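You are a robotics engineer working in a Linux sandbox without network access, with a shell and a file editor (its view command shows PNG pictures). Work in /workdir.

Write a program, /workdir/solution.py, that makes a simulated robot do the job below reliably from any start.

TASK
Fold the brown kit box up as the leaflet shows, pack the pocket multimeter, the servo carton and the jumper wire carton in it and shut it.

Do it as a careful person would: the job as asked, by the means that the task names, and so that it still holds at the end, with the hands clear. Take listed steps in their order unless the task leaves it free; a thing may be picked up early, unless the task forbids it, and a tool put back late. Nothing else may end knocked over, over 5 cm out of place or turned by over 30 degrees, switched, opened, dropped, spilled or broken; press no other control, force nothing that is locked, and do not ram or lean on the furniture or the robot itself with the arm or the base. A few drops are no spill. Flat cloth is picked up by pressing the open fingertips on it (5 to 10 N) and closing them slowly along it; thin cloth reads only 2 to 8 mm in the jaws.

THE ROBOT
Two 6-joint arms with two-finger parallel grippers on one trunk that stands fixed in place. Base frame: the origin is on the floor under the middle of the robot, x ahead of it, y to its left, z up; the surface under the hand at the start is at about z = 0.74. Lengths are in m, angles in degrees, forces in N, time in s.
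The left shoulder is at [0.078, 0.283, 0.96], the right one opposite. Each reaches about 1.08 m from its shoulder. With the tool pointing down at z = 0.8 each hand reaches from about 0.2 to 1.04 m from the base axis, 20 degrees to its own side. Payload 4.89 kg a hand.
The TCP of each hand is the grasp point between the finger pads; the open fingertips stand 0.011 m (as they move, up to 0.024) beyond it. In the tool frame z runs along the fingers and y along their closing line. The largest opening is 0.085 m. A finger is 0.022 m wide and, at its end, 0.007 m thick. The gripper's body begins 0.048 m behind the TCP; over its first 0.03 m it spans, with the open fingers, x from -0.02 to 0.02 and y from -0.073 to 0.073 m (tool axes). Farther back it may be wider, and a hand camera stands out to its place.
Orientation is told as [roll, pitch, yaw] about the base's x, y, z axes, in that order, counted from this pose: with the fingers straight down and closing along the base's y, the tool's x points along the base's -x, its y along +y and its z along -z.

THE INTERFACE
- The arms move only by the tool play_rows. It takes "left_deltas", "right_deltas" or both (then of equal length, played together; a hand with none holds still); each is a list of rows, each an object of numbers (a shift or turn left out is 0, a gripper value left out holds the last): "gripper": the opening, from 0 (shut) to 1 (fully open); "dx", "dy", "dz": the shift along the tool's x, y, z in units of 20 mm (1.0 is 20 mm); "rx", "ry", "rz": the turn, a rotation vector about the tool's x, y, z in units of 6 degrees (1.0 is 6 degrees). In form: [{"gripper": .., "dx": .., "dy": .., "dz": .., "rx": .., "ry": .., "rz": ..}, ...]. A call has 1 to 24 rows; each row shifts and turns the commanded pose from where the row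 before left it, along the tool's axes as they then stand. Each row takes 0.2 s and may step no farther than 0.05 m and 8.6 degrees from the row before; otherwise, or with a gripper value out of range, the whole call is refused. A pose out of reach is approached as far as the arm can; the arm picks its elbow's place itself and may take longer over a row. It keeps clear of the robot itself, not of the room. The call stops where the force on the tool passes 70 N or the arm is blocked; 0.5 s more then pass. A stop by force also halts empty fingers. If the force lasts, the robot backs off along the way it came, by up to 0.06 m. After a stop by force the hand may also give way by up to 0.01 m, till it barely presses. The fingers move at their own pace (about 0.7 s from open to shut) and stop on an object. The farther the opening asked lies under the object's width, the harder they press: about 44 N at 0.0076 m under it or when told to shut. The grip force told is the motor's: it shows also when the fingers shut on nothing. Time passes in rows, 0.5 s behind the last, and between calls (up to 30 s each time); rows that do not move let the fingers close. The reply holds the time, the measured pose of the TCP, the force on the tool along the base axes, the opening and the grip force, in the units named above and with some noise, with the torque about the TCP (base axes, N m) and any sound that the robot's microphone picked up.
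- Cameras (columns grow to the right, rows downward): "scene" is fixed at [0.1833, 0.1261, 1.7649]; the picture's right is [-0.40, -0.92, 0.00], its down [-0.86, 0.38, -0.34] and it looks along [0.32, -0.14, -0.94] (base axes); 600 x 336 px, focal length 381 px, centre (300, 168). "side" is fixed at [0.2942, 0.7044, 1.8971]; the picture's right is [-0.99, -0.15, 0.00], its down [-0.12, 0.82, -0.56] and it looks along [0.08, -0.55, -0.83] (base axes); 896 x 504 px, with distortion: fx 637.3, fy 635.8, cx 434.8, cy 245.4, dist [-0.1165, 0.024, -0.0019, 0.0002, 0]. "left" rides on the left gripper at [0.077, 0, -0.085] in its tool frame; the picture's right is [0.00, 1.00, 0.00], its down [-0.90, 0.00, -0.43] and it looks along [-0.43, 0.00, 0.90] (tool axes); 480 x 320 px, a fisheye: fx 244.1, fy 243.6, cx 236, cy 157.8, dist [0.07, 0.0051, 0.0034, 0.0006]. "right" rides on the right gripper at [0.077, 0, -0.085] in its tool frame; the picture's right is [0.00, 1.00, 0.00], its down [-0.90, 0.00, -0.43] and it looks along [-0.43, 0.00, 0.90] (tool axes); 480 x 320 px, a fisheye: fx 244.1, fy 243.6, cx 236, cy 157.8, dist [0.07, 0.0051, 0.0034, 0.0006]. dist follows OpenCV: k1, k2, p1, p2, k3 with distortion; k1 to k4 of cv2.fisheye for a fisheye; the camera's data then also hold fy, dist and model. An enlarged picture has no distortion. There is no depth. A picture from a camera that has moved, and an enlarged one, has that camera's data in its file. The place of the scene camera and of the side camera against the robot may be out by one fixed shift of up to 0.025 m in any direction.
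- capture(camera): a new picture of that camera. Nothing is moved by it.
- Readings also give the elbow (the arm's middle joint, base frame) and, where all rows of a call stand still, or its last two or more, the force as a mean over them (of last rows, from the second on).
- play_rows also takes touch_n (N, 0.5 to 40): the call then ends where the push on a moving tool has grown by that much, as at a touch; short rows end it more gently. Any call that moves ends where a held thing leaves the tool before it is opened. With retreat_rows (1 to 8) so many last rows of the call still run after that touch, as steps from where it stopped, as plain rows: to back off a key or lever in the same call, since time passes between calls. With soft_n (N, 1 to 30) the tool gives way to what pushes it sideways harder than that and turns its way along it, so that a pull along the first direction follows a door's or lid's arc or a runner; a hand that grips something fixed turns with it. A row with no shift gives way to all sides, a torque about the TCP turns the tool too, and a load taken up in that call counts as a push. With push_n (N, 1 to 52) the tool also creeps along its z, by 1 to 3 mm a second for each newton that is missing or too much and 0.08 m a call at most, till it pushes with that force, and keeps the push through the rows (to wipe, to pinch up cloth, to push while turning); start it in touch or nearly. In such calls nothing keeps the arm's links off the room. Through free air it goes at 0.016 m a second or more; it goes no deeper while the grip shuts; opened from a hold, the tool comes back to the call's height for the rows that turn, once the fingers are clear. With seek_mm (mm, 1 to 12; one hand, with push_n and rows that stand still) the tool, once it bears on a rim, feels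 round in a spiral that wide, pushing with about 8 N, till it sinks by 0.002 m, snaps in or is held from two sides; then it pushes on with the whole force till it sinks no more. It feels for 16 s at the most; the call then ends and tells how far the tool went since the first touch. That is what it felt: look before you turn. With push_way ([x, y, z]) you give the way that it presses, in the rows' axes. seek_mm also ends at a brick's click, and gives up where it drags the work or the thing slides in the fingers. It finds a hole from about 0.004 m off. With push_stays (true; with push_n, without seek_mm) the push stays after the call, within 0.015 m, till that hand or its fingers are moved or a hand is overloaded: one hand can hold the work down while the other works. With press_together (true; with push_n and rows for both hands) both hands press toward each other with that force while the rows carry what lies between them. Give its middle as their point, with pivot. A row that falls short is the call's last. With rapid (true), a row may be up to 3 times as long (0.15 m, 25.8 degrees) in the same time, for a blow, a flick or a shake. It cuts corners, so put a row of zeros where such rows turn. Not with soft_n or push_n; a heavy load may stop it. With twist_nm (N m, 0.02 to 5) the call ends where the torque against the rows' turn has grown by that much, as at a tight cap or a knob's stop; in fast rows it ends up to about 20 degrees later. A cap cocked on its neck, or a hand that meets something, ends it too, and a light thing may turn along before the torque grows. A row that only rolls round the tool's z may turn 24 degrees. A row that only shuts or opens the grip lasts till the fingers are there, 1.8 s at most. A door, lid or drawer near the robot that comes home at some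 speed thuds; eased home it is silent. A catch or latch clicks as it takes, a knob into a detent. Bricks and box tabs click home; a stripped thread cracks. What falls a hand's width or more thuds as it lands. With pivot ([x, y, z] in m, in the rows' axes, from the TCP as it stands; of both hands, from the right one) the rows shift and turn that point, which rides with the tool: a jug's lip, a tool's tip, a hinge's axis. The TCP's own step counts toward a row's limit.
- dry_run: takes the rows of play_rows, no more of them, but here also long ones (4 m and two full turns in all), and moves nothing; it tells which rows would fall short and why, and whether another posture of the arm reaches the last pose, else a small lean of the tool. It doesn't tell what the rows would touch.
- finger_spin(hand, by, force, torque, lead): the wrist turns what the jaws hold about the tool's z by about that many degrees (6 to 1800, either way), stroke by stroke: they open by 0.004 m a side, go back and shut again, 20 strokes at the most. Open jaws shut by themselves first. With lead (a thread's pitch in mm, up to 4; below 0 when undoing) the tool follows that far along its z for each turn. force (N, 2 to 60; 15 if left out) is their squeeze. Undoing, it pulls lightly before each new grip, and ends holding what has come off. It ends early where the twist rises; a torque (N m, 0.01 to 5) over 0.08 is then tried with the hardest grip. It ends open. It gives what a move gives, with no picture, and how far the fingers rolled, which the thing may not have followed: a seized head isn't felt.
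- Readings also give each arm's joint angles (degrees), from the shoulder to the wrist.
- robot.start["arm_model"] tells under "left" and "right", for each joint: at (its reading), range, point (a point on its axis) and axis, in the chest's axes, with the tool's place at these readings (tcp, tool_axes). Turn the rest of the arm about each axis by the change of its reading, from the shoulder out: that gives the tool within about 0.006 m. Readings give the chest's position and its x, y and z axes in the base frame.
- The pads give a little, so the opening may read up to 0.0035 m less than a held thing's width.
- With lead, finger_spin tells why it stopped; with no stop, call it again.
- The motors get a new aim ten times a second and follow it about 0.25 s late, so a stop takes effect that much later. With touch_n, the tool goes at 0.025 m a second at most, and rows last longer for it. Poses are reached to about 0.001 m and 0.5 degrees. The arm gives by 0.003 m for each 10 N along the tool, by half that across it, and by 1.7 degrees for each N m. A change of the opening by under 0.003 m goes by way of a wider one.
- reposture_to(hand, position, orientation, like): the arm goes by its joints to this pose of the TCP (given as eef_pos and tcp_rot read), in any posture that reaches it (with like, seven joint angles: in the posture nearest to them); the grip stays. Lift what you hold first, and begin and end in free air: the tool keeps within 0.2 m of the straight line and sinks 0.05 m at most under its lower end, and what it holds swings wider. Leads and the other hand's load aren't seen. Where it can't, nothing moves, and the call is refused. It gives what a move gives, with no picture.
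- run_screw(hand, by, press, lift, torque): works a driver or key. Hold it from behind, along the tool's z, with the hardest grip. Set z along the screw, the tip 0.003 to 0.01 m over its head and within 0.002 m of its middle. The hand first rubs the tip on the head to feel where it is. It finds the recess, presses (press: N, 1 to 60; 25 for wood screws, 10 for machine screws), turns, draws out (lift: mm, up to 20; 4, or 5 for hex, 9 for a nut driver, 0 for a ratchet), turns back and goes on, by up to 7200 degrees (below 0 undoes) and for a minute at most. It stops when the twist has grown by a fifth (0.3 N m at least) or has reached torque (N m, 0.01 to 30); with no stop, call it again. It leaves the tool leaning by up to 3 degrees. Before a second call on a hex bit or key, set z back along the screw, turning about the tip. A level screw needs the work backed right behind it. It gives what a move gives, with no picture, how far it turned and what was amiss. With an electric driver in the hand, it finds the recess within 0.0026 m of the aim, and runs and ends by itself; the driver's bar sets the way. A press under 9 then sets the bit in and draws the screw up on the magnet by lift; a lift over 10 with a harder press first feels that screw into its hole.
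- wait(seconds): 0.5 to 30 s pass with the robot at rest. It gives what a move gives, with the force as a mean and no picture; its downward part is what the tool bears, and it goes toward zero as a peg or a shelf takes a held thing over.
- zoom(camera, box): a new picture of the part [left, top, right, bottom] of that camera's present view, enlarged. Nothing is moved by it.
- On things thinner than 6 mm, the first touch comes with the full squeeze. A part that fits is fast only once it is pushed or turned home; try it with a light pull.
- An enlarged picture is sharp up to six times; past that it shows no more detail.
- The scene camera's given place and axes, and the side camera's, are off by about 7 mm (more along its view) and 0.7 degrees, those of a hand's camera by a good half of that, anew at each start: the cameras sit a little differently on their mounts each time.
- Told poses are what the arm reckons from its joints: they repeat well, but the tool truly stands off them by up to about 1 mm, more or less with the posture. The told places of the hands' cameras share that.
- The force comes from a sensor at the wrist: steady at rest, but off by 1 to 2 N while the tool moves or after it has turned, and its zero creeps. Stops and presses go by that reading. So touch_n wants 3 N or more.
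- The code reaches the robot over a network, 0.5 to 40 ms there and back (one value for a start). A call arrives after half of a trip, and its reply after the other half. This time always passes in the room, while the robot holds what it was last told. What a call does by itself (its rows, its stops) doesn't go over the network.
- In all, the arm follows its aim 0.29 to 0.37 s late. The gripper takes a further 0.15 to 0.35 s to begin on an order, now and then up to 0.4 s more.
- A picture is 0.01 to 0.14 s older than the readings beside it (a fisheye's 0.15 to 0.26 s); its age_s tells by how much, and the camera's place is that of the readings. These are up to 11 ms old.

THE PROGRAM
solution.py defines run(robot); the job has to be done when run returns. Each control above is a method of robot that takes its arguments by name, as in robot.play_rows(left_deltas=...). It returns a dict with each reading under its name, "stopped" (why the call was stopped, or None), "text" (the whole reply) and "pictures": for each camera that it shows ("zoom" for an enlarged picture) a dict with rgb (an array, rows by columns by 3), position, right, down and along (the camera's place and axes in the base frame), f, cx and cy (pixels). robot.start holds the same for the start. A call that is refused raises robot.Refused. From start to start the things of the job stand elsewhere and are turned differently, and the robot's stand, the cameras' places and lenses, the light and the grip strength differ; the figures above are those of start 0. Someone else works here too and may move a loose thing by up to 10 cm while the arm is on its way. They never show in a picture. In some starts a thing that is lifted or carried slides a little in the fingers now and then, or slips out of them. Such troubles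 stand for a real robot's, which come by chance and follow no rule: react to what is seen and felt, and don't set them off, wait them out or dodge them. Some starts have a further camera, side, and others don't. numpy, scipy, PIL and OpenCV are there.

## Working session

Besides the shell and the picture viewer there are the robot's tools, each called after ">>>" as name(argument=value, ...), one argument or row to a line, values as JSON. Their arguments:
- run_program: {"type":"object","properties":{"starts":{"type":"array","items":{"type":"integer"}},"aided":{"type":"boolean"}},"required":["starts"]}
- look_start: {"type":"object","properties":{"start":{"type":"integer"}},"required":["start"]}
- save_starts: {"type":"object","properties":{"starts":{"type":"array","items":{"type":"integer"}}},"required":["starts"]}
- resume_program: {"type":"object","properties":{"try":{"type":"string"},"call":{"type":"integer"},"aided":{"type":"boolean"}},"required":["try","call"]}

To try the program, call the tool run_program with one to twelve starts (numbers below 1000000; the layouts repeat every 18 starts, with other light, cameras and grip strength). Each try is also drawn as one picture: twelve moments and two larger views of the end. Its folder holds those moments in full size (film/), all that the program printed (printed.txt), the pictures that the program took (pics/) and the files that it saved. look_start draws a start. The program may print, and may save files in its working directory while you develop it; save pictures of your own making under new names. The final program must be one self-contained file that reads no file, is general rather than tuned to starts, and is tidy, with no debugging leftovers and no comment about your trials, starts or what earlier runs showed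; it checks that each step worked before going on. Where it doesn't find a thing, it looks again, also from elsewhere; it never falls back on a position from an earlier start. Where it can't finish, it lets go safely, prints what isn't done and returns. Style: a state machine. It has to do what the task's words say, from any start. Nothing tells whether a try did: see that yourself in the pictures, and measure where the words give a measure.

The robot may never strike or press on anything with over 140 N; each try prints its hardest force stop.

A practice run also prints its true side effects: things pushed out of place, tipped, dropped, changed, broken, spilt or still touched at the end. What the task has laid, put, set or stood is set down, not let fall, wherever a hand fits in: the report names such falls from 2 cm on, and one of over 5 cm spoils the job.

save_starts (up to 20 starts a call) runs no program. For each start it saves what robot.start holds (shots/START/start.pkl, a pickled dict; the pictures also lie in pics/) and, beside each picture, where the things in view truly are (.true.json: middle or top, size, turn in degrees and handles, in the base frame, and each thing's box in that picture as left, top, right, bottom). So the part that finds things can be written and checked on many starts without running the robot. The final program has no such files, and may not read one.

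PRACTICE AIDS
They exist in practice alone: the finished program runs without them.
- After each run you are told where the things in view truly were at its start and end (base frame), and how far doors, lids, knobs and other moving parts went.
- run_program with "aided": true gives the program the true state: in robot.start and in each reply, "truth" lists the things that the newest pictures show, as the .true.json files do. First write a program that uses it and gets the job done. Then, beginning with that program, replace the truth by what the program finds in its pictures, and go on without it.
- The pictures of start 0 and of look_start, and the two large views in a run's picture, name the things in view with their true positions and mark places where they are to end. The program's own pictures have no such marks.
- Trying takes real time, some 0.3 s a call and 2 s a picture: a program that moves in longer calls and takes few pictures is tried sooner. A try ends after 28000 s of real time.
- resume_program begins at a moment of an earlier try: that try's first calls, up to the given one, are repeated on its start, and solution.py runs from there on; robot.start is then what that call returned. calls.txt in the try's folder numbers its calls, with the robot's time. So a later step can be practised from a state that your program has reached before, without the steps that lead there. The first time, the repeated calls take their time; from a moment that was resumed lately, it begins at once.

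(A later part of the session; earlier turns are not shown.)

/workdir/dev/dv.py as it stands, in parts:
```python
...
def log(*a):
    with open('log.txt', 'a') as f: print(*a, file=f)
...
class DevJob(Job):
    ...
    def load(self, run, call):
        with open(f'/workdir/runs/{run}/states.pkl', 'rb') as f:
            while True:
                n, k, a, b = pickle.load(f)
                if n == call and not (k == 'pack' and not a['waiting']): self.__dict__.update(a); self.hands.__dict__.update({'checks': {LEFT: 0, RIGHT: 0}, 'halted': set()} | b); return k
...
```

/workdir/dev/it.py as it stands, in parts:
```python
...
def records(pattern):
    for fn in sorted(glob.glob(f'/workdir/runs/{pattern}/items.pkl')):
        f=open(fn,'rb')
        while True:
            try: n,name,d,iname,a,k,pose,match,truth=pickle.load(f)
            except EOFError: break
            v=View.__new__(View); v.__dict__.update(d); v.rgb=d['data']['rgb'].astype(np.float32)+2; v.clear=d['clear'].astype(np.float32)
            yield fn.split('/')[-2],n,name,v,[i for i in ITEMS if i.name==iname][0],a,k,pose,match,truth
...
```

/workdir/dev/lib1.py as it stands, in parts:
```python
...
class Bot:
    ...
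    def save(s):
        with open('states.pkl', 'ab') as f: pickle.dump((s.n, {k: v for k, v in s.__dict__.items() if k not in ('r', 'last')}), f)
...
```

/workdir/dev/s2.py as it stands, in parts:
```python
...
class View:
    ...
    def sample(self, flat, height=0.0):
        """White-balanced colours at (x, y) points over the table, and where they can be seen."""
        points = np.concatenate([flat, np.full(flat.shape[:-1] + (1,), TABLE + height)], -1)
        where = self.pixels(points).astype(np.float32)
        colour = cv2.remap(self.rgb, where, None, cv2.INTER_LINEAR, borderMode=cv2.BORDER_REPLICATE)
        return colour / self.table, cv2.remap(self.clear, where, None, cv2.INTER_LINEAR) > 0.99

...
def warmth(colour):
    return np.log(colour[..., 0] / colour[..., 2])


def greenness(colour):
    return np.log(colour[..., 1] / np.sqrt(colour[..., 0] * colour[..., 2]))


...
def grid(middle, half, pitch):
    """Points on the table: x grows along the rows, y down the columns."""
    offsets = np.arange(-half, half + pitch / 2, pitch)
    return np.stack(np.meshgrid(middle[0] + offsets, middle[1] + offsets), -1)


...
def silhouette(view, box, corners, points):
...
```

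```bash
cd /workdir; sed -n '/== pack/,$p' runs/052_start30/log.txt | cut -c1-220 | head -70; ls runs/052_start30 runs/052_start30/pics | head -100 | tr '\n' ' '
```

```text
== pack call=229 t=485.5
[232] find_item pocket [ 96.9 260.6] -77 m0.80 err [-0.2  0.2] z-0 0.5
[235] find_item pocket [ 96.9 260.9] -77 m0.80 err [-0.   0.1] z-0 0.5
== stow call=239 t=500.2
[242] l box 427,-110,-0.5 m1.00 err [-1.5 -1.4] 0.5 
[242] find_held pocket [-44.5 -24. ] -179 m0.68 err [0.5 0.1] z68 -0.3
   NOTE 244 ["stopped in row 2 (left hand): the force on the tool changed by as much as was asked; the commanded pose now lies on the row's line, as far along as the tool got"]
[249] l box 425,-109,-0.4 m0.92 err [-0.  -1.5] 0.4 
[249] find_item pocket [-44.3 -23.3] 180 m0.68 err [-0.5  0.6] z2 0.6
== pack call=249 t=515.7
[252] find_item jumper [116.  150.8] 3 m0.85 err [-0.2  0.6] z-0 0.4
[255] find_item jumper [116.5 151.1] 3 m0.88 err [-0.7  0.3] z-0 0.5
== stow call=259 t=530.2
[262] l box 424,-110,-0.5 m0.95 err [ 1.1 -0.8] 0.5 
[262] find_held jumper [ 41.5 -29.8] 0 m0.76 err [-0.3  0.6] z72 0.4
   NOTE 264 ["stopped in row 2 (left hand): the force on the tool changed by as much as was asked; the commanded pose now lies on the row's line, as far along as the tool got"]
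[269] l box 425,-110,-0.4 m0.93 err [-0.  -1.4] 0.4 
[269] find_item jumper [ 42.8 -30.6] -1 m0.82 err [-0.7 -0.5] z2 1.0
== pack call=269 t=545.8
[272] find_item servo  [-86.6 178.2] 100 m0.85 err [ 0.8 -0.5] z-0 -0.1
[275] find_item servo  [-86.6 178.5] 100 m0.92 err [ 0.4 -0.5] z-0 -0.0
== stow call=279 t=560.5
   NOTE 280 ['stopped in row 9 (left hand): the held thing left the tool; the commanded pose is now the measured one']
[280] SETBACK a move was stopped: stopped in row 9 (left hand): the held thing left the tool; the comman l[-13.9  92.3  75.1] e[0. 0. 0.] w59.6 r[  -1.2 -288.7  300.4] e[0. 0. 0.] w0.0 
== recover call=280 t=562.7
[285] l box 425,-110,-0.4 m0.89 err [-0.1 -1.3] 0.4 
[285] find_item servo  [-45.7 -31.1] 91 m0.11 err [175.6   9.8] z-0 -14.5
== pack call=285 t=568.1
[288] find_item servo  [-58.5 144.1] 77 m0.86 err [ 0.2 -0.3] z-0 -0.4
[291] find_item servo  [-58.2 144.3] 77 m0.90 err [-0.1  0. ] z-0 -0.3
   NOTE 293 ["stopped in row 1 (left hand): the force on the tool changed by as much as was asked; the commanded pose now lies on the row's line, as far along as the tool got"]
[293] SETBACK a finger met something beside the servo carton l[-57.8 143.8   8.6] e[0. 0. 0.] w85.3 r[  -0.9 -288.8  300. ] e[0. 0. 0.] w0.0 
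== recover call=293 t=579.7
== pack call=295 t=582.8
[298] find_item servo  [-58.3 144.4] 77 m0.84 err [-0.2 -0.1] z-0 -0.2
[301] find_item servo  [-58.7 144.8] 77 m0.89 err [-0.4 -0.5] z-0 -0.4
   NOTE 303 ["stopped in row 1 (left hand): the force on the tool changed by as much as was asked; the commanded pose now lies on the row's line, as far along as the tool got"]
[303] SETBACK a finger met something beside the servo carton l[-58.2 144.8   7.5] e[0. 0. 0.] w85.3 r[  -0.9 -288.8  300. ] e[0. 0. 0.] w0.0 
== recover call=303 t=591.6
== pack call=305 t=594.7
[308] find_item servo  [-58.4 144.2] 77 m0.84 err [ 0.  -0.1] z-0 -0.5
[311] find_item servo  [-58.4 144.4] 77 m0.90 err [-0.1 -0.2] z-0 -0.4
   NOTE 313 ["stopped in row 1 (left hand): the force on the tool changed by as much as was asked; the commanded pose now lies on the row's line, as far along as the tool got"]
[313] SETBACK a finger met something beside the servo carton l[-58.5 144.7   7.9] e[0. 0. 0.] w85.3 r[  -0.9 -288.7  300. ] e[0. 0. 0.] w0.0 
== recover call=313 t=603.7
== pack call=315 t=606.8
[318] find_item servo  [-58.5 144.5] 77 m0.83 err [-0.2 -0.3] z-0 -0.4
[321] find_item servo  [-58.5 144.5] 77 m0.90 err [-0.2 -0.3] z-0 -0.4
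   NOTE 323 ["stopped in row 1 (left hand): the force on the tool changed by as much as was asked; the commanded pose now lies on the row's line, as far along as the tool got"]
[323] SETBACK a finger met something beside the servo carton l[-58.  143.8   8.1] e[0. 0. 0.] w85.3 r[  -0.9 -288.8  300. ] e[0. 0. 0.] w0.0 
== recover call=323 t=615.3
== pack call=325 t=618.4
[328] find_item servo  [-58.6 144.3] 77 m0.83 err [ 0.1 -0.4] z-0 -0.2
[331] find_item servo  [-58.6 144.4] 77 m0.90 err [-0.  -0.4] z-0 -0.1
   NOTE 333 ["stopped in row 1 (left hand): the force on the tool changed by as much as was asked; the commanded pose now lies on the row's line, as far along as the tool got"]
[333] SETBACK a finger met something beside the servo carton l[-59. 144.   8.] e[0. 0. 0.] w85.3 r[  -0.9 -288.7  300. ] e[0. 0. 0.] w0.0 
== recover call=333 t=626.8
== pack call=335 t=629.9
[338] find_item servo  [-58.6 144.3] 77 m0.83 err [ 0.1 -0.4] z-0 -0.4
[341] find_item servo  [-58.5 144.5] 77 m0.91 err [-0.2 -0.4] z-0 -0.2
   NOTE 343 ["stopped in row 1 (left hand): the force on the tool changed by as much as was asked; the commanded pose now lies on the row's line, as far along as the tool got"]
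[343] SETBACK a finger met something beside the servo carton l[-58.7 144.1   7.8] e[0. 0. 0.] w85.3 r[  -0.9 -288.8  300. ] e[0. 0. 0.] w0.0 
runs/052_start30: calls.txt film film.png items.pkl log.txt looks.pkl pics printed.txt solution.py states.pkl  runs/052_start30/pics: 000_left.json 000_left.png 000_right.json 000_right.png 000_scene.json 000_scene.png 000_side.json 000_side.png 004_left.json 004_left.png 005_right.json 005_right.png 009_left.json 009_left.png 010_right.json 010_right.png 014_left.json 014_left.png 015_right.json 015_right.png 024_left.json 024_left.png 033_left.json 033_left.png 039_left.json 039_left.png 054_left.json 054_left.png 068_left.json 068_left.png 074_left.json 074_left.png 081_left.json 081_left.png 087_left.json 087_left.png 094_left.json 094_left.png 100_left.json 100_left.png 107_left.json 107_left.png 114_left.json 114_left.png 128_left.json 128_left.png 151_left.json 151_left.png 161_left.json 161_left.png 166_right.json 166_right.png 195_right.json 195_right.png 203_left.json 203_left.png 215_left.json 215_left.png 222_right.json 222_right.png 233_right.json 233_right.png 243_right.json 243_right.png 250_right.json 250_right.png 266_right.json 266_right.png 269_left.json 269_left.png 272_left.json 272_left.png 275_left.json 275_left.png 283_left.json 283_left.png 290_left.json 290_left.png 293_left.json 293_left.png 296_left.json 296_left.png 304_left.json 304_left.png 311_left.json 311_left.png 314_left.json 
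```

```bash
cd /workdir; ls runs/052_start27/pics | tail -40 | tr '\n' ' '; cat dev/mont.py; python3 dev/mont.py 3 1 $(ls runs/052_start27/pics/*left.png | tail -22 | head -9)
```

```text
271_left.json 271_left.png 274_left.json 274_left.png 281_left.json 281_left.png 289_left.json 289_left.png 292_left.json 292_left.png 295_left.json 295_left.png 302_left.json 302_left.png 305_left.json 305_left.png 313_left.json 313_left.png 316_left.json 316_left.png 323_left.json 323_left.png 331_left.json 331_left.png 334_left.json 334_left.png 337_left.json 337_left.png 344_left.json 344_left.png 347_left.json 347_left.png 354_left.json 354_left.png 358_left.json 358_left.png 365_left.json 365_left.png 368_left.json 368_left.png import sys
from PIL import Image, ImageDraw
def mont(files, cols, out='/tmp/m.png', scale=1.0):
    ims=[Image.open(f).convert('RGB') for f in files]
    w=max(i.size[0] for i in ims); h=max(i.size[1] for i in ims)
    w=int(w*scale); h=int(h*scale)
    rows=(len(ims)+cols-1)//cols
    W=Image.new('RGB',(w*cols,h*rows))
    for k,(i,f) in enumerate(zip(ims,files)):
        s=min(w/i.size[0],h/i.size[1]); i=i.resize((int(i.size[0]*s),int(i.size[1]*s)),Image.LANCZOS)
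        ImageDraw.Draw(i).text((3,3),f.split('/')[-1],fill=(255,255,0))
        W.paste(i,((k%cols)*w,(k//cols)*h))
    W.save(out)
if __name__=='__main__':
    mont(sys.argv[3:], int(sys.argv[1]), scale=float(sys.argv[2]))
```

View /tmp/m.png

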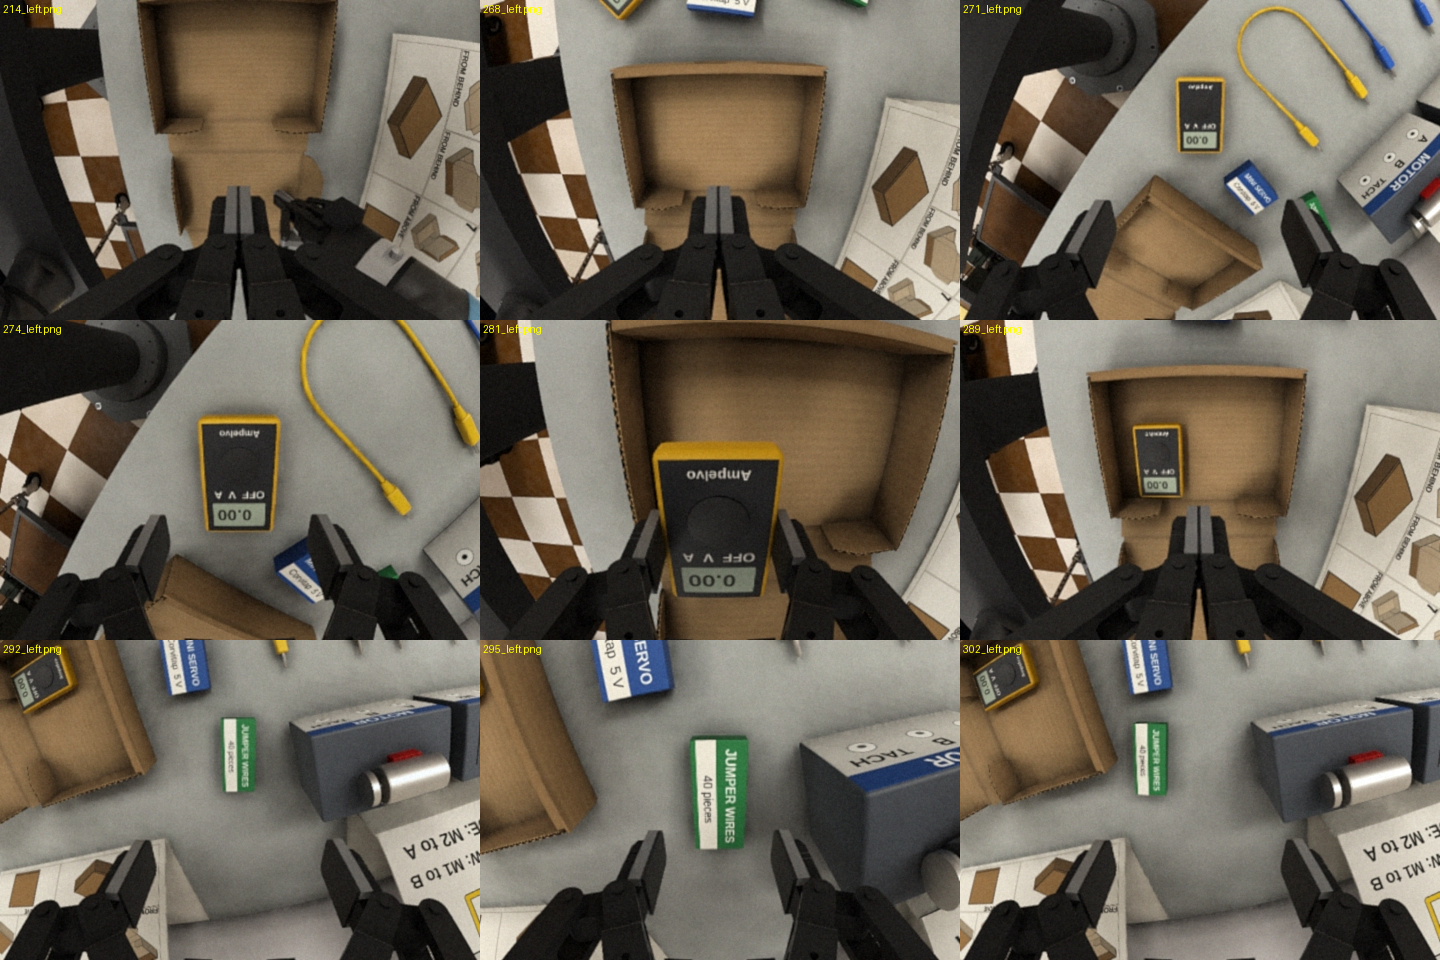

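```bash
cd /workdir; grep -H "SETBACK" runs/04[0-9]_*/log.txt runs/05*/log.txt | grep -v "finger met" | cut -c1-210; ls shots | tr '\n' ' '; python3 - <<'E'
import json,glob
f=sorted(glob.glob('shots/9/**/*.true.json',recursive=True));print(f)
for t in json.load(open(f[-1])) if isinstance(json.load(open(f[-1])),list) else json.load(open(f[-1]))['things']:
    print({k:v for k,v in t.items() if k not in('box',)})
E
```

```text
runs/047_start3/log.txt:[132] SETBACK the inner wall did not roll down l[ 1.7 72.2 22.9] e[  1.6 -10.7  14.1] w18.9 r[  1.7 -41.3   8.7] e[ 2.4 -0.1 12.1] w0.0 top=95 front=89 inner=65 earFf=90 earNf=90
runs/049_start19/log.txt:[27] SETBACK a move was stopped: stopped in row 6 (right hand): the force on the tool passed its limit  l[-158.    20.9    1.3] e[0. 0. 0.] w0.0 r[ 1.3 -1.7  9.2] e[0. 0. 0.] w0.0 
runs/049_start19/log.txt:[46] SETBACK ('side', -1) stands at 51 degrees only l[ -0.1  88.7 219.9] e[0. 0. 0.] w0.0 r[-1.1 -0.8  8.7] e[-0.3  0.1 12.2] w0.0 
runs/049_start19/log.txt:[65] SETBACK ('side', -1) stands at 51 degrees only l[ -0.3  89.8 219.3] e[0. 0. 0.] w0.0 r[-0.6 -0.7  8.6] e[-0.4  0.2 12.1] w0.0 
runs/049_start19/log.txt:[84] SETBACK ('side', -1) stands at 51 degrees only l[ -0.1  89.6 219.6] e[0. 0. 0.] w0.0 r[-1.4 -0.1  8.9] e[-0.7  0.6 12.4] w0.0 
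runs/049_start19/log.txt:[103] SETBACK ('side', -1) stands at 51 degrees only l[ -0.1  89.6 219.2] e[0. 0. 0.] w0.0 r[-0.9  0.1  8.8] e[-0.6  0.8 12.2] w0.0 
runs/049_start20/log.txt:[16] SETBACK a move was stopped: stopped in row 3 (left hand): the force on the tool passed its limit a l[  7.5 144.2   5.5] e[0. 0. 0.] w0.0 r[  35.9 -190.5    5.3] e[0. 0. 0.] w0.0 
runs/049_start20/log.txt:[25] SETBACK a move was stopped: stopped in row 4 (left hand): the force on the tool passed its limit a l[ 13.4 141.3   5.6] e[0. 0. 0.] w0.0 r[  31.  -195.8    5.5] e[0. 0. 0.] w0.0 
runs/049_start22/log.txt:[16] SETBACK a move was stopped: stopped in row 4 (right hand): the force on the tool passed its limit  l[ -3.4 149.2   5.5] e[0. 0. 0.] w0.0 r[  73.9 -179.6    4.9] e[0. 0. 0.] w0.0 
runs/049_start22/log.txt:[25] SETBACK a move was stopped: stopped in row 9 (right hand): the force on the tool passed its limit  l[-18.2 135.5   5.4] e[0. 0. 0.] w0.0 r[ 125.9 -169.6    4.9] e[0. 0. 0.] w0.0 
runs/049_start22/log.txt:[34] SETBACK a move was stopped: stopped in row 5 (right hand): the force on the tool passed its limit  l[-11.7 151.7   5.4] e[0. 0. 0.] w0.0 r[  76.3 -173.4    4.8] e[0. 0. 0.] w0.0 
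runs/049_start25/log.txt:[263] SETBACK the servo carton is no longer under the hand l[144.2 240.5  70.3] e[0. 0. 0.] w84.8 r[  -2.1 -288.5  299.4] e[ 0.6 -0.3 -0.5] w0.0 
runs/052_start26/log.txt:[267] SETBACK the servo carton is no longer under the hand l[226.4 188.9  71. ] e[0. 0. 0.] w84.7 r[   0.7 -289.5  300.2] e[0.2 0.  0. ] w0.0 
runs/052_start30/log.txt:[280] SETBACK a move was stopped: stopped in row 9 (left hand): the held thing left the tool; the comman l[-13.9  92.3  75.1] e[0. 0. 0.] w59.6 r[  -1.2 -288.7  300.4] e[0. 0. 0.] w0.0 
runs/052_start32/log.txt:[27] SETBACK a move was stopped: stopped in row 6 (right hand): the force on the tool passed its limit  l[-159.9   20.4    1.5] e[0. 0. 0.] w0.0 r[ 1.2 -2.1  9.4] e[0. 0. 0.] w0.0 
0 1 10 11 12 13 14 15 16 17 2 3 4 5 6 7 8 9 ['shots/9/pics/000_left.true.json', 'shots/9/pics/000_right.true.json', 'shots/9/pics/000_scene.true.json', 'shots/9/pics/000_side.true.json']
{'name': 'brown kit box', 'centre': [0.517, -0.127, 0.741], 'size': [0.203, 0.163, 0.003], 'yaw': 163.0, 'tilt': 0, 'foot_top_z': [0.74, 0.743]}
{'name': 'pocket multimeter', 'centre': [0.377, 0.155, 0.748], 'size': [0.054, 0.09, 0.017], 'yaw': -139.0, 'tilt': 0, 'foot_top_z': [0.74, 0.757]}
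{'name': 'brown kit box inside', 'top': [0.516, -0.128, 0.743], 'size': [0.176, 0.126], 'yaw': 163.0}
{'name': 'servo carton', 'centre': [0.494, 0.126, 0.75], 'size': [0.066, 0.044, 0.021], 'yaw': -8.0, 'tilt': 0, 'foot_top_z': [0.74, 0.761]}
{'name': 'jumper wire carton', 'centre': [0.611, 0.151, 0.748], 'size': [0.086, 0.038, 0.017], 'yaw': -15.0, 'tilt': 0, 'foot_top_z': [0.74, 0.757]}
{'name': 'brown kit box back wall', 'centre': [0.485, -0.227, 0.741], 'moves': 'turns', 'axis': [-0.95, 0.3, 0.0], 'pivot': [0.492, -0.204, 0.741], 'now': -0.0, 'shut_open': [90.0, 0.0]}
{'name': 'brown kit box left side', 'centre': [0.637, -0.164, 0.741], 'moves': 'turns', 'axis': [-0.3, -0.95, 0.0], 'pivot': [0.614, -0.157, 0.741], 'now': 0.0, 'shut_open': [90.0, 0.0]}
{'name': 'yellow patch plug', 'centre': [0.5, 0.228, 0.746], 'size': [0.012, 0.012, 0.061], 'yaw': -90.0, 'tilt': 90, 'foot_top_z': [0.74, 0.752]}
{'name': 'brown kit box left back ear', 'centre': [0.605, -0.265, 0.741], 'handles': [[0.59, -0.281, 0.741]], 'moves': 'turns', 'axis': [-0.95, 0.3, 0.0], 'pivot': [0.614, -0.239, 0.741], 'now': 0.0, 'shut_open': [90.0, 0.0]}
{'name': 'brown kit box front wall', 'centre': [0.549, -0.026, 0.741], 'moves': 'turns', 'axis': [0.95, -0.3, 0.0], 'pivot': [0.541, -0.049, 0.741], 'now': -0.0, 'shut_open': [90.0, 0.0]}
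{'name': 'box leaflet', 'centre': [0.795, -0.19, 0.873], 'size': [0.42, 0.193, 0.265], 'yaw': -90.0, 'tilt': 0, 'foot_top_z': [0.74, 1.005]}
{'name': 'brown kit box right side', 'centre': [0.397, -0.089, 0.741], 'moves': 'turns', 'axis': [0.3, 0.95, 0.0], 'pivot': [0.42, -0.096, 0.741], 'now': 0.0, 'shut_open': [90.0, 0.0]}
{'name': 'yellow patch plug', 'centre': [0.5, 0.318, 0.746], 'size': [0.012, 0.012, 0.061], 'yaw': -90.0, 'tilt': 90, 'foot_top_z': [0.74, 0.752]}
{'name': 'brown kit box wall top', 'centre': [0.557, 0.0, 0.741], 'moves': 'turns', 'axis': [0.95, -0.3, 0.0], 'pivot': [0.556, -0.003, 0.741], 'now': -0.0, 'shut_open': [90.0, 0.0]}
{'name': 'brown kit box left front ear', 'centre': [0.669, -0.062, 0.741], 'handles': [[0.666, -0.037, 0.741]], 'moves': 'turns', 'axis': [0.95, -0.3, 0.0], 'pivot': [0.661, -0.09, 0.741], 'now': -0.0, 'shut_open': [90.0, 0.0]}
{'name': 'brown kit box right back ear', 'centre': [0.366, -0.189, 0.741], 'handles': [[0.364, -0.21, 0.741]], 'moves': 'turns', 'axis': [-0.95, 0.3, 0.0], 'pivot': [0.373, -0.163, 0.741], 'now': 0.0, 'shut_open': [90.0, 0.0]}
```

```bash
cd /workdir; cat runs/052_start30/printed.txt | tail -30; cat dev/it3.py; cat dev/sum.py
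```

```text
stow: a move was stopped: stopped in row 9 (left hand): the held thing left the tool; the commanded pose is now the measured one
pack: a finger met something beside the servo carton
pack: a finger met something beside the servo carton
pack: a finger met something beside the servo carton
pack: a finger met something beside the servo carton
pack: a finger met something beside the servo carton
pack: a finger met something beside the servo carton
Not done: pack, stow, shut
exec(open('/workdir/dev/it.py').read().split("if __name__")[0])
import time
for run,n,name,v,item,a,k,pose,match,truth in records(sys.argv[1]):
    if name=='find_held':
        for al in (vec(1,0),vec(0,1)):
            t=time.time(); f=find_held(v,item,a[0],al,a[1]); print(run,n,'held',item.name[:6],'%.2f'%f.match,f.pose.local(1000*vec(*truth['centre']))[:2],'%.2fs'%(time.time()-t))
        continue
    out=[]
    for it in ITEMS:
        f=find_item(v,it,*a,**k); out.append(('*' if it is item else '')+'%s %.2f'%(it.name[:6],f.match))
    print(run,n,a[1:],out)
"""Short summary of the logs of runs."""
import sys, glob, re
for d in sorted(glob.glob('/workdir/runs/' + sys.argv[1] + '*')):
    L = open(d + '/log.txt').read().splitlines()
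    ms = [(float(re.search(r' m(-?[\d.]+)', l)[1]), l) for l in L if ' box ' in l and re.search(r' m-?[\d.]+', l)]
    err = [(max(abs(float(x)) for x in re.search(r'err \[ *(\S+) +(\S+?) *\]', l).groups()), l) for _, l in ms if 'err' in l and l.split()[1] == 'l']
    print(d.split('/')[-1], 'min m %.2f' % min(ms)[0], min(ms)[1].split()[0], 'max l err %.1f' % max(err)[0], max(err)[1].split()[0], open(d + '/printed.txt').read().splitlines()[-1][:40])
    for l in L:
        if 'SETBACK' in l or 'FORCE' in l or ('NOTE' in l and not re.search('click|changed by as much', l)): print('    ', l[:170])
```

```bash
cd /workdir; python3 - <<'E'
import json,glob,numpy as np
names={}
for s in range(18):
    T={}
    for f in glob.glob(f'shots/{s}/pics/*.true.json'):
        for t in json.load(open(f)):
            T[(t['name'],tuple(t.get('centre',t.get('top'))))]=t
    for (n,c),t in T.items():
        if not n.startswith('brown'): names.setdefault(n,[]).append((s,c,t.get('size'),t.get('yaw')))
for n,v in names.items():
    c=np.array([x[1] for x in v]); print(n,len(v),v[0][2],c.min(0),c.max(0))
E
python3 dev/mont.py 2 1.2 shots/9/pics/000_scene.png shots/9/pics/000_left.png shots/12/pics/000_scene.png shots/12/pics/000_left.png
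```

```text
Traceback (most recent call last):
  File "<stdin>", line 7, in <module>
TypeError: string indices must be integers, not 'str'
```

View /tmp/m.png

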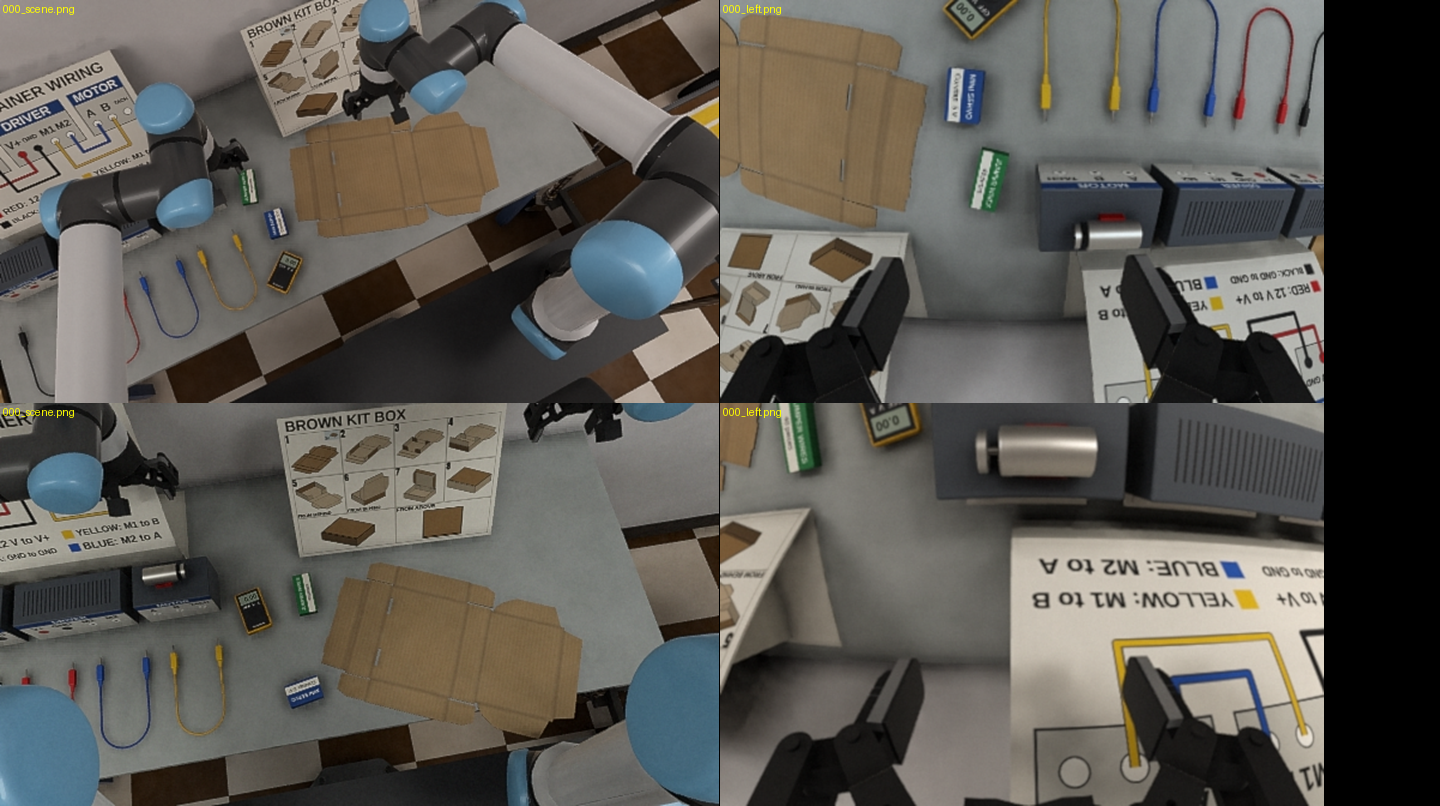

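```bash
cd /workdir; python3 - <<'E'
import json,glob,numpy as np
names={}
for s in range(18):
    T={}
    for f in glob.glob(f'shots/{s}/pics/*.true.json'):
        d=json.load(open(f)); d=d if isinstance(d,list) else d['things']
        for t in d:
            T[(t['name'],tuple(t.get('centre',t.get('top'))))]=t
    for (n,c),t in T.items():
        if not n.startswith('brown'): names.setdefault(n,[]).append((s,c,t.get('size'),t.get('yaw')))
for n,v in names.items():
    c=np.array([x[1] for x in v]); print(n,len(v),v[0][2],c.min(0),c.max(0))
for s in range(18):
    print(s,[(n[:6],x[1][:2],x[3]) for n,v in names.items() for x in v if x[0]==s and any(k in n for k in ('motor','pocket','carton'))])
E
cat dev/it.py
```

```text
pocket multimeter 18 [0.054, 0.09, 0.017] [0.279 0.057 0.748] [0.524 0.266 0.748]
servo carton 18 [0.066, 0.044, 0.021] [ 0.275 -0.007  0.75 ] [0.714 0.188 0.75 ]
jumper wire carton 18 [0.086, 0.038, 0.017] [0.449 0.022 0.748] [0.723 0.196 0.748]
box leaflet 17 [0.42, 0.193, 0.265] [ 0.658 -0.315  0.873] [ 0.795 -0.027  0.873]
wiring chart 7 [0.42, 0.183, 0.35] [0.697 0.485 0.915] [0.797 0.585 0.915]
yellow patch plug 30 [0.012, 0.012, 0.061] [0.399 0.178 0.746] [0.5   0.418 0.746]
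blue patch plug 13 [0.012, 0.012, 0.061] [0.4   0.323 0.746] [0.5   0.563 0.746]
yellow patch lead 9 None [0.299 0.223 0.743] [0.399 0.373 0.743]
blue patch lead 2 None [0.299 0.418 0.743] [0.349 0.418 0.743]
0 [('pocket', (0.303, 0.266), -105.0), ('servo ', (0.414, 0.177), 75.0), ('jumper', (0.548, 0.143), -132.0)]
1 [('pocket', (0.335, 0.196), -55.0), ('servo ', (0.467, 0.133), -90.0), ('jumper', (0.609, 0.196), -159.0)]
2 [('pocket', (0.287, 0.152), 160.0), ('servo ', (0.41, 0.188), -165.0), ('jumper', (0.512, 0.15), 125.0)]
3 [('pocket', (0.301, 0.06), -98.0), ('servo ', (0.4, 0.117), 111.0), ('jumper', (0.584, 0.049), 50.0)]
4 [('pocket', (0.326, 0.06), -15.0), ('servo ', (0.41, 0.056), 103.0), ('jumper', (0.572, 0.022), -112.0)]
5 [('pocket', (0.279, 0.069), 25.0), ('servo ', (0.275, 0.176), 152.0), ('jumper', (0.49, 0.107), 42.0)]
6 [('pocket', (0.334, 0.115), 5.0), ('servo ', (0.457, 0.09), -79.0), ('jumper', (0.563, 0.1), 11.0)]
7 [('pocket', (0.384, 0.159), 139.0), ('servo ', (0.609, 0.143), 41.0), ('jumper', (0.505, 0.054), -5.0)]
8 [('pocket', (0.452, 0.201), 61.0), ('servo ', (0.714, 0.157), -145.0), ('jumper', (0.605, 0.152), -94.0)]
9 [('pocket', (0.377, 0.155), -139.0), ('servo ', (0.494, 0.126), -8.0), ('jumper', (0.611, 0.151), -15.0)]
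10 [('pocket', (0.377, 0.057), -162.0), ('servo ', (0.535, -0.007), 76.0), ('jumper', (0.472, 0.096), -63.0)]
11 [('pocket', (0.374, 0.138), 147.0), ('servo ', (0.528, 0.122), 112.0), ('jumper', (0.658, 0.142), 7.0)]
12 [('pocket', (0.524, 0.15), -77.0), ('servo ', (0.34, 0.07), 100.0), ('jumper', (0.542, 0.041), 3.0)]
13 [('pocket', (0.378, 0.19), -130.0), ('servo ', (0.505, 0.122), 179.0), ('jumper', (0.723, 0.144), -111.0)]
14 [('pocket', (0.289, 0.16), 20.0), ('servo ', (0.466, 0.079), -32.0), ('jumper', (0.449, 0.172), 17.0)]
15 [('pocket', (0.377, 0.08), -177.0), ('servo ', (0.453, 0.068), 74.0), ('jumper', (0.639, 0.026), 166.0)]
16 [('pocket', (0.412, 0.141), -180.0), ('servo ', (0.428, 0.055), -173.0), ('jumper', (0.535, 0.124), -118.0)]
17 [('pocket', (0.342, 0.15), -134.0), ('servo ', (0.476, 0.164), 120.0), ('jumper', (0.598, 0.186), -172.0)]
import pickle,sys,types,glob
exec(''.join(open(f'/workdir/dev/{n}.py').read() for n in ('s1','s2','s3')))
np.set_printoptions(precision=2, suppress=True, linewidth=200)
_m = sys.modules['devmod'] = types.ModuleType('devmod')
for _c in (Way, Frame, Item): _c.__module__ = 'devmod'; setattr(_m, _c.__name__, _c)
def records(pattern):
    for fn in sorted(glob.glob(f'/workdir/runs/{pattern}/items.pkl')):
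        f=open(fn,'rb')
        while True:
            try: n,name,d,iname,a,k,pose,match,truth=pickle.load(f)
            except EOFError: break
            v=View.__new__(View); v.__dict__.update(d); v.rgb=d['data']['rgb'].astype(np.float32)+2; v.clear=d['clear'].astype(np.float32)
            yield fn.split('/')[-2],n,name,v,[i for i in ITEMS if i.name==iname][0],a,k,pose,match,truth
if __name__=='__main__':
  for run,n,name,v,item,a,k,pose,match,truth in records(sys.argv[1]):
    if not truth or n<200: continue
    floor=round(1000*truth['centre'][2]-740-item.size[2]/2)
    if name=='find_item' and floor<1: continue
    g=vec(pose.x,pose.y,pose.yaw)
    skew = (v.centre[:2] - g[:2]) * item.size[2] / (v.centre[2] - TABLE - floor)
    points, template = face_template(item, 1.5, floor, skew @ turn("z", g[2])[:2, :2])
    colour, seen = v.sample(g[:2] + points @ turn("z", g[2])[:2, :2].T, floor + item.size[2])
    looks=features(colour); off=looks.mean((0,1)); mean=template.mean((0,1))
    like=((looks-off)*(template-mean)).sum()/np.linalg.norm(looks-off)/np.linalg.norm(template-mean)
    print(run,n,name,item.name[:6],'m%.2f like %.2f seen %.2f'%(match,like,seen.mean()),'off',off-mean,'ground',np.median(colour[0],0))
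```

```bash
cd /workdir; sed -n 252,268p runs/052_start27/calls.txt | cut -c1-250; python3 - <<'E'
exec(open('/workdir/dev/it.py').read().split("if __name__")[0])
f=open('/workdir/runs/052_start27/states.pkl','rb')
while True:
    try: n,k,a,b=pickle.load(f)
    except EOFError: break
    if k=='recover':
        r=b['reading']; print(n,k,r['left_eef_pos'],r['left_tcp_rot'],r['left_wrist_force'],r['left_ft_torque'])
ims=[]
for run,n,name,v,item,a,k,pose,match,truth in records('052_start27'):
    if n in (251,254,261,264):
        for h in (0,):
            c,seen=v.sample(grid((pose.x,pose.y),200,1.0),h)
            im=np.uint8(np.clip(c*150,0,255))*seen[...,None]
            ims.append(np.ascontiguousarray(im[::-1]))
            print(n,v.centre)
from PIL import Image
Image.fromarray(np.hstack(ims)).save('/tmp/m.png')
E
```

```text
252 519.9 s play_rows
253 520.9 s wait
254 520.9 s capture
255 522.1 s play_rows
256 523.9 s play_rows
257 525.1 s play_rows
258 526.9 s play_rows
259 528.5 s play_rows
260 529.5 s wait
261 529.6 s capture
262 532.4 s play_rows
263 533.4 s wait
264 533.4 s capture
265 534.6 s play_rows
266 536.4 s play_rows
267 537.6 s play_rows
268 539.4 s play_rows
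256 recover [0.6118, 0.1498, 0.7714] [0.1, 0.1, -15.2] [-0.6, 0.7, 0.8] [-0.12, -0.15, 0.02]
266 recover [0.6021, 0.0931, 0.7706] [-0.3, 0.1, -18.0] [0.8, -0.6, 0.2] [0.07, 0.1, 0.03]
296 recover [0.6012, 0.093, 0.7714] [0.0, 0.1, -18.4] [1.6, -0.4, 0.8] [0.03, 0.2, 0.0]
306 recover [0.6014, 0.093, 0.7705] [-0.5, 0.0, -17.9] [0.1, 0.2, 0.8] [-0.05, -0.01, 0.0]
316 recover [0.601, 0.0933, 0.771] [0.0, 0.0, -17.9] [-0.4, -0.3, 0.1] [0.03, -0.06, 0.0]
251 [ 536.09  167.79 1023.54]
254 [536.69 167.99 911.74]
261 [ 536.29  167.87 1023.06]
264 [526.33 115.11 911.44]
```

View /tmp/m.png

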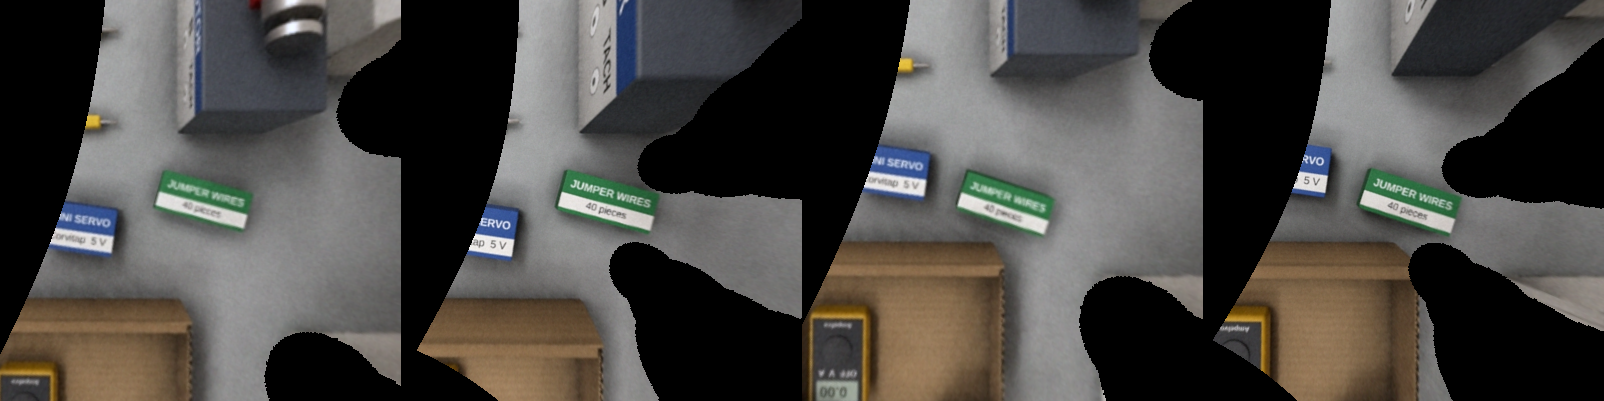

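```bash
cd /workdir/dev; cat >> s3.py <<'E'


def find_clutter(view, item, pose):
    """Points on the table round an item where a picture from over it shows something else."""
    pitch = 2.5
    points = grid(pose.origin, 180, pitch)
    colour, seen = view.sample(points)
    colour = cv2.GaussianBlur(np.float32(colour), (0, 0), 0.7)
    light = np.log(colour.mean(-1))
    odd = ((np.abs(warmth(colour)) > 0.22) | (np.abs(greenness(colour)) > 0.12) | (light < -1.1)
           | (np.hypot(*np.gradient(light)) > 0.16))
    corners = np.array([(x, y, z) for x in (-0.5, 0.5) for y in (-0.5, 0.5) for z in (0, 1)]) * item.size
    own = cv2.dilate(silhouette(view, pose, {item: corners}, points), np.ones((7, 7), np.uint8))
    return points[odd & seen & (own == 0)]
E
cat > it4.py <<'E'
exec(open('/workdir/dev/it.py').read().split("if __name__")[0])
from PIL import Image
ims=[]
for run,n,name,v,item,a,k,pose,match,truth in records(sys.argv[1]):
    if name=='find_item' and n>200 and len(a)==2 and a[1]==330 and v.centre[2]>1000 and match>0.6:
        if len(ims) and last==(run,item.name): continue
        last=(run,item.name)
        c,seen=v.sample(grid((pose.x,pose.y),180,1.25))
        im=np.ascontiguousarray(np.uint8(np.clip(c*150,0,255))*seen[...,None])
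        for p in find_clutter(v,item,pose):
            q=np.int32(np.round((p-pose.origin[:2]+180)/1.25)); im[q[1],q[0]]=(255,0,255)
        im=np.ascontiguousarray(im[::-1]); cv2.putText(im,run[-7:],(2,12),0,0.4,(255,255,0))
        ims.append(im)
ims=ims[int(sys.argv[2]):][:24]
while len(ims)%6: ims.append(ims[0]*0)
Image.fromarray(np.vstack([np.hstack(ims[k:k+6]) for k in range(0,len(ims),6)])).save('/tmp/m.png')
E
python3 it4.py '052*' 0
```

```text
(no output)
```

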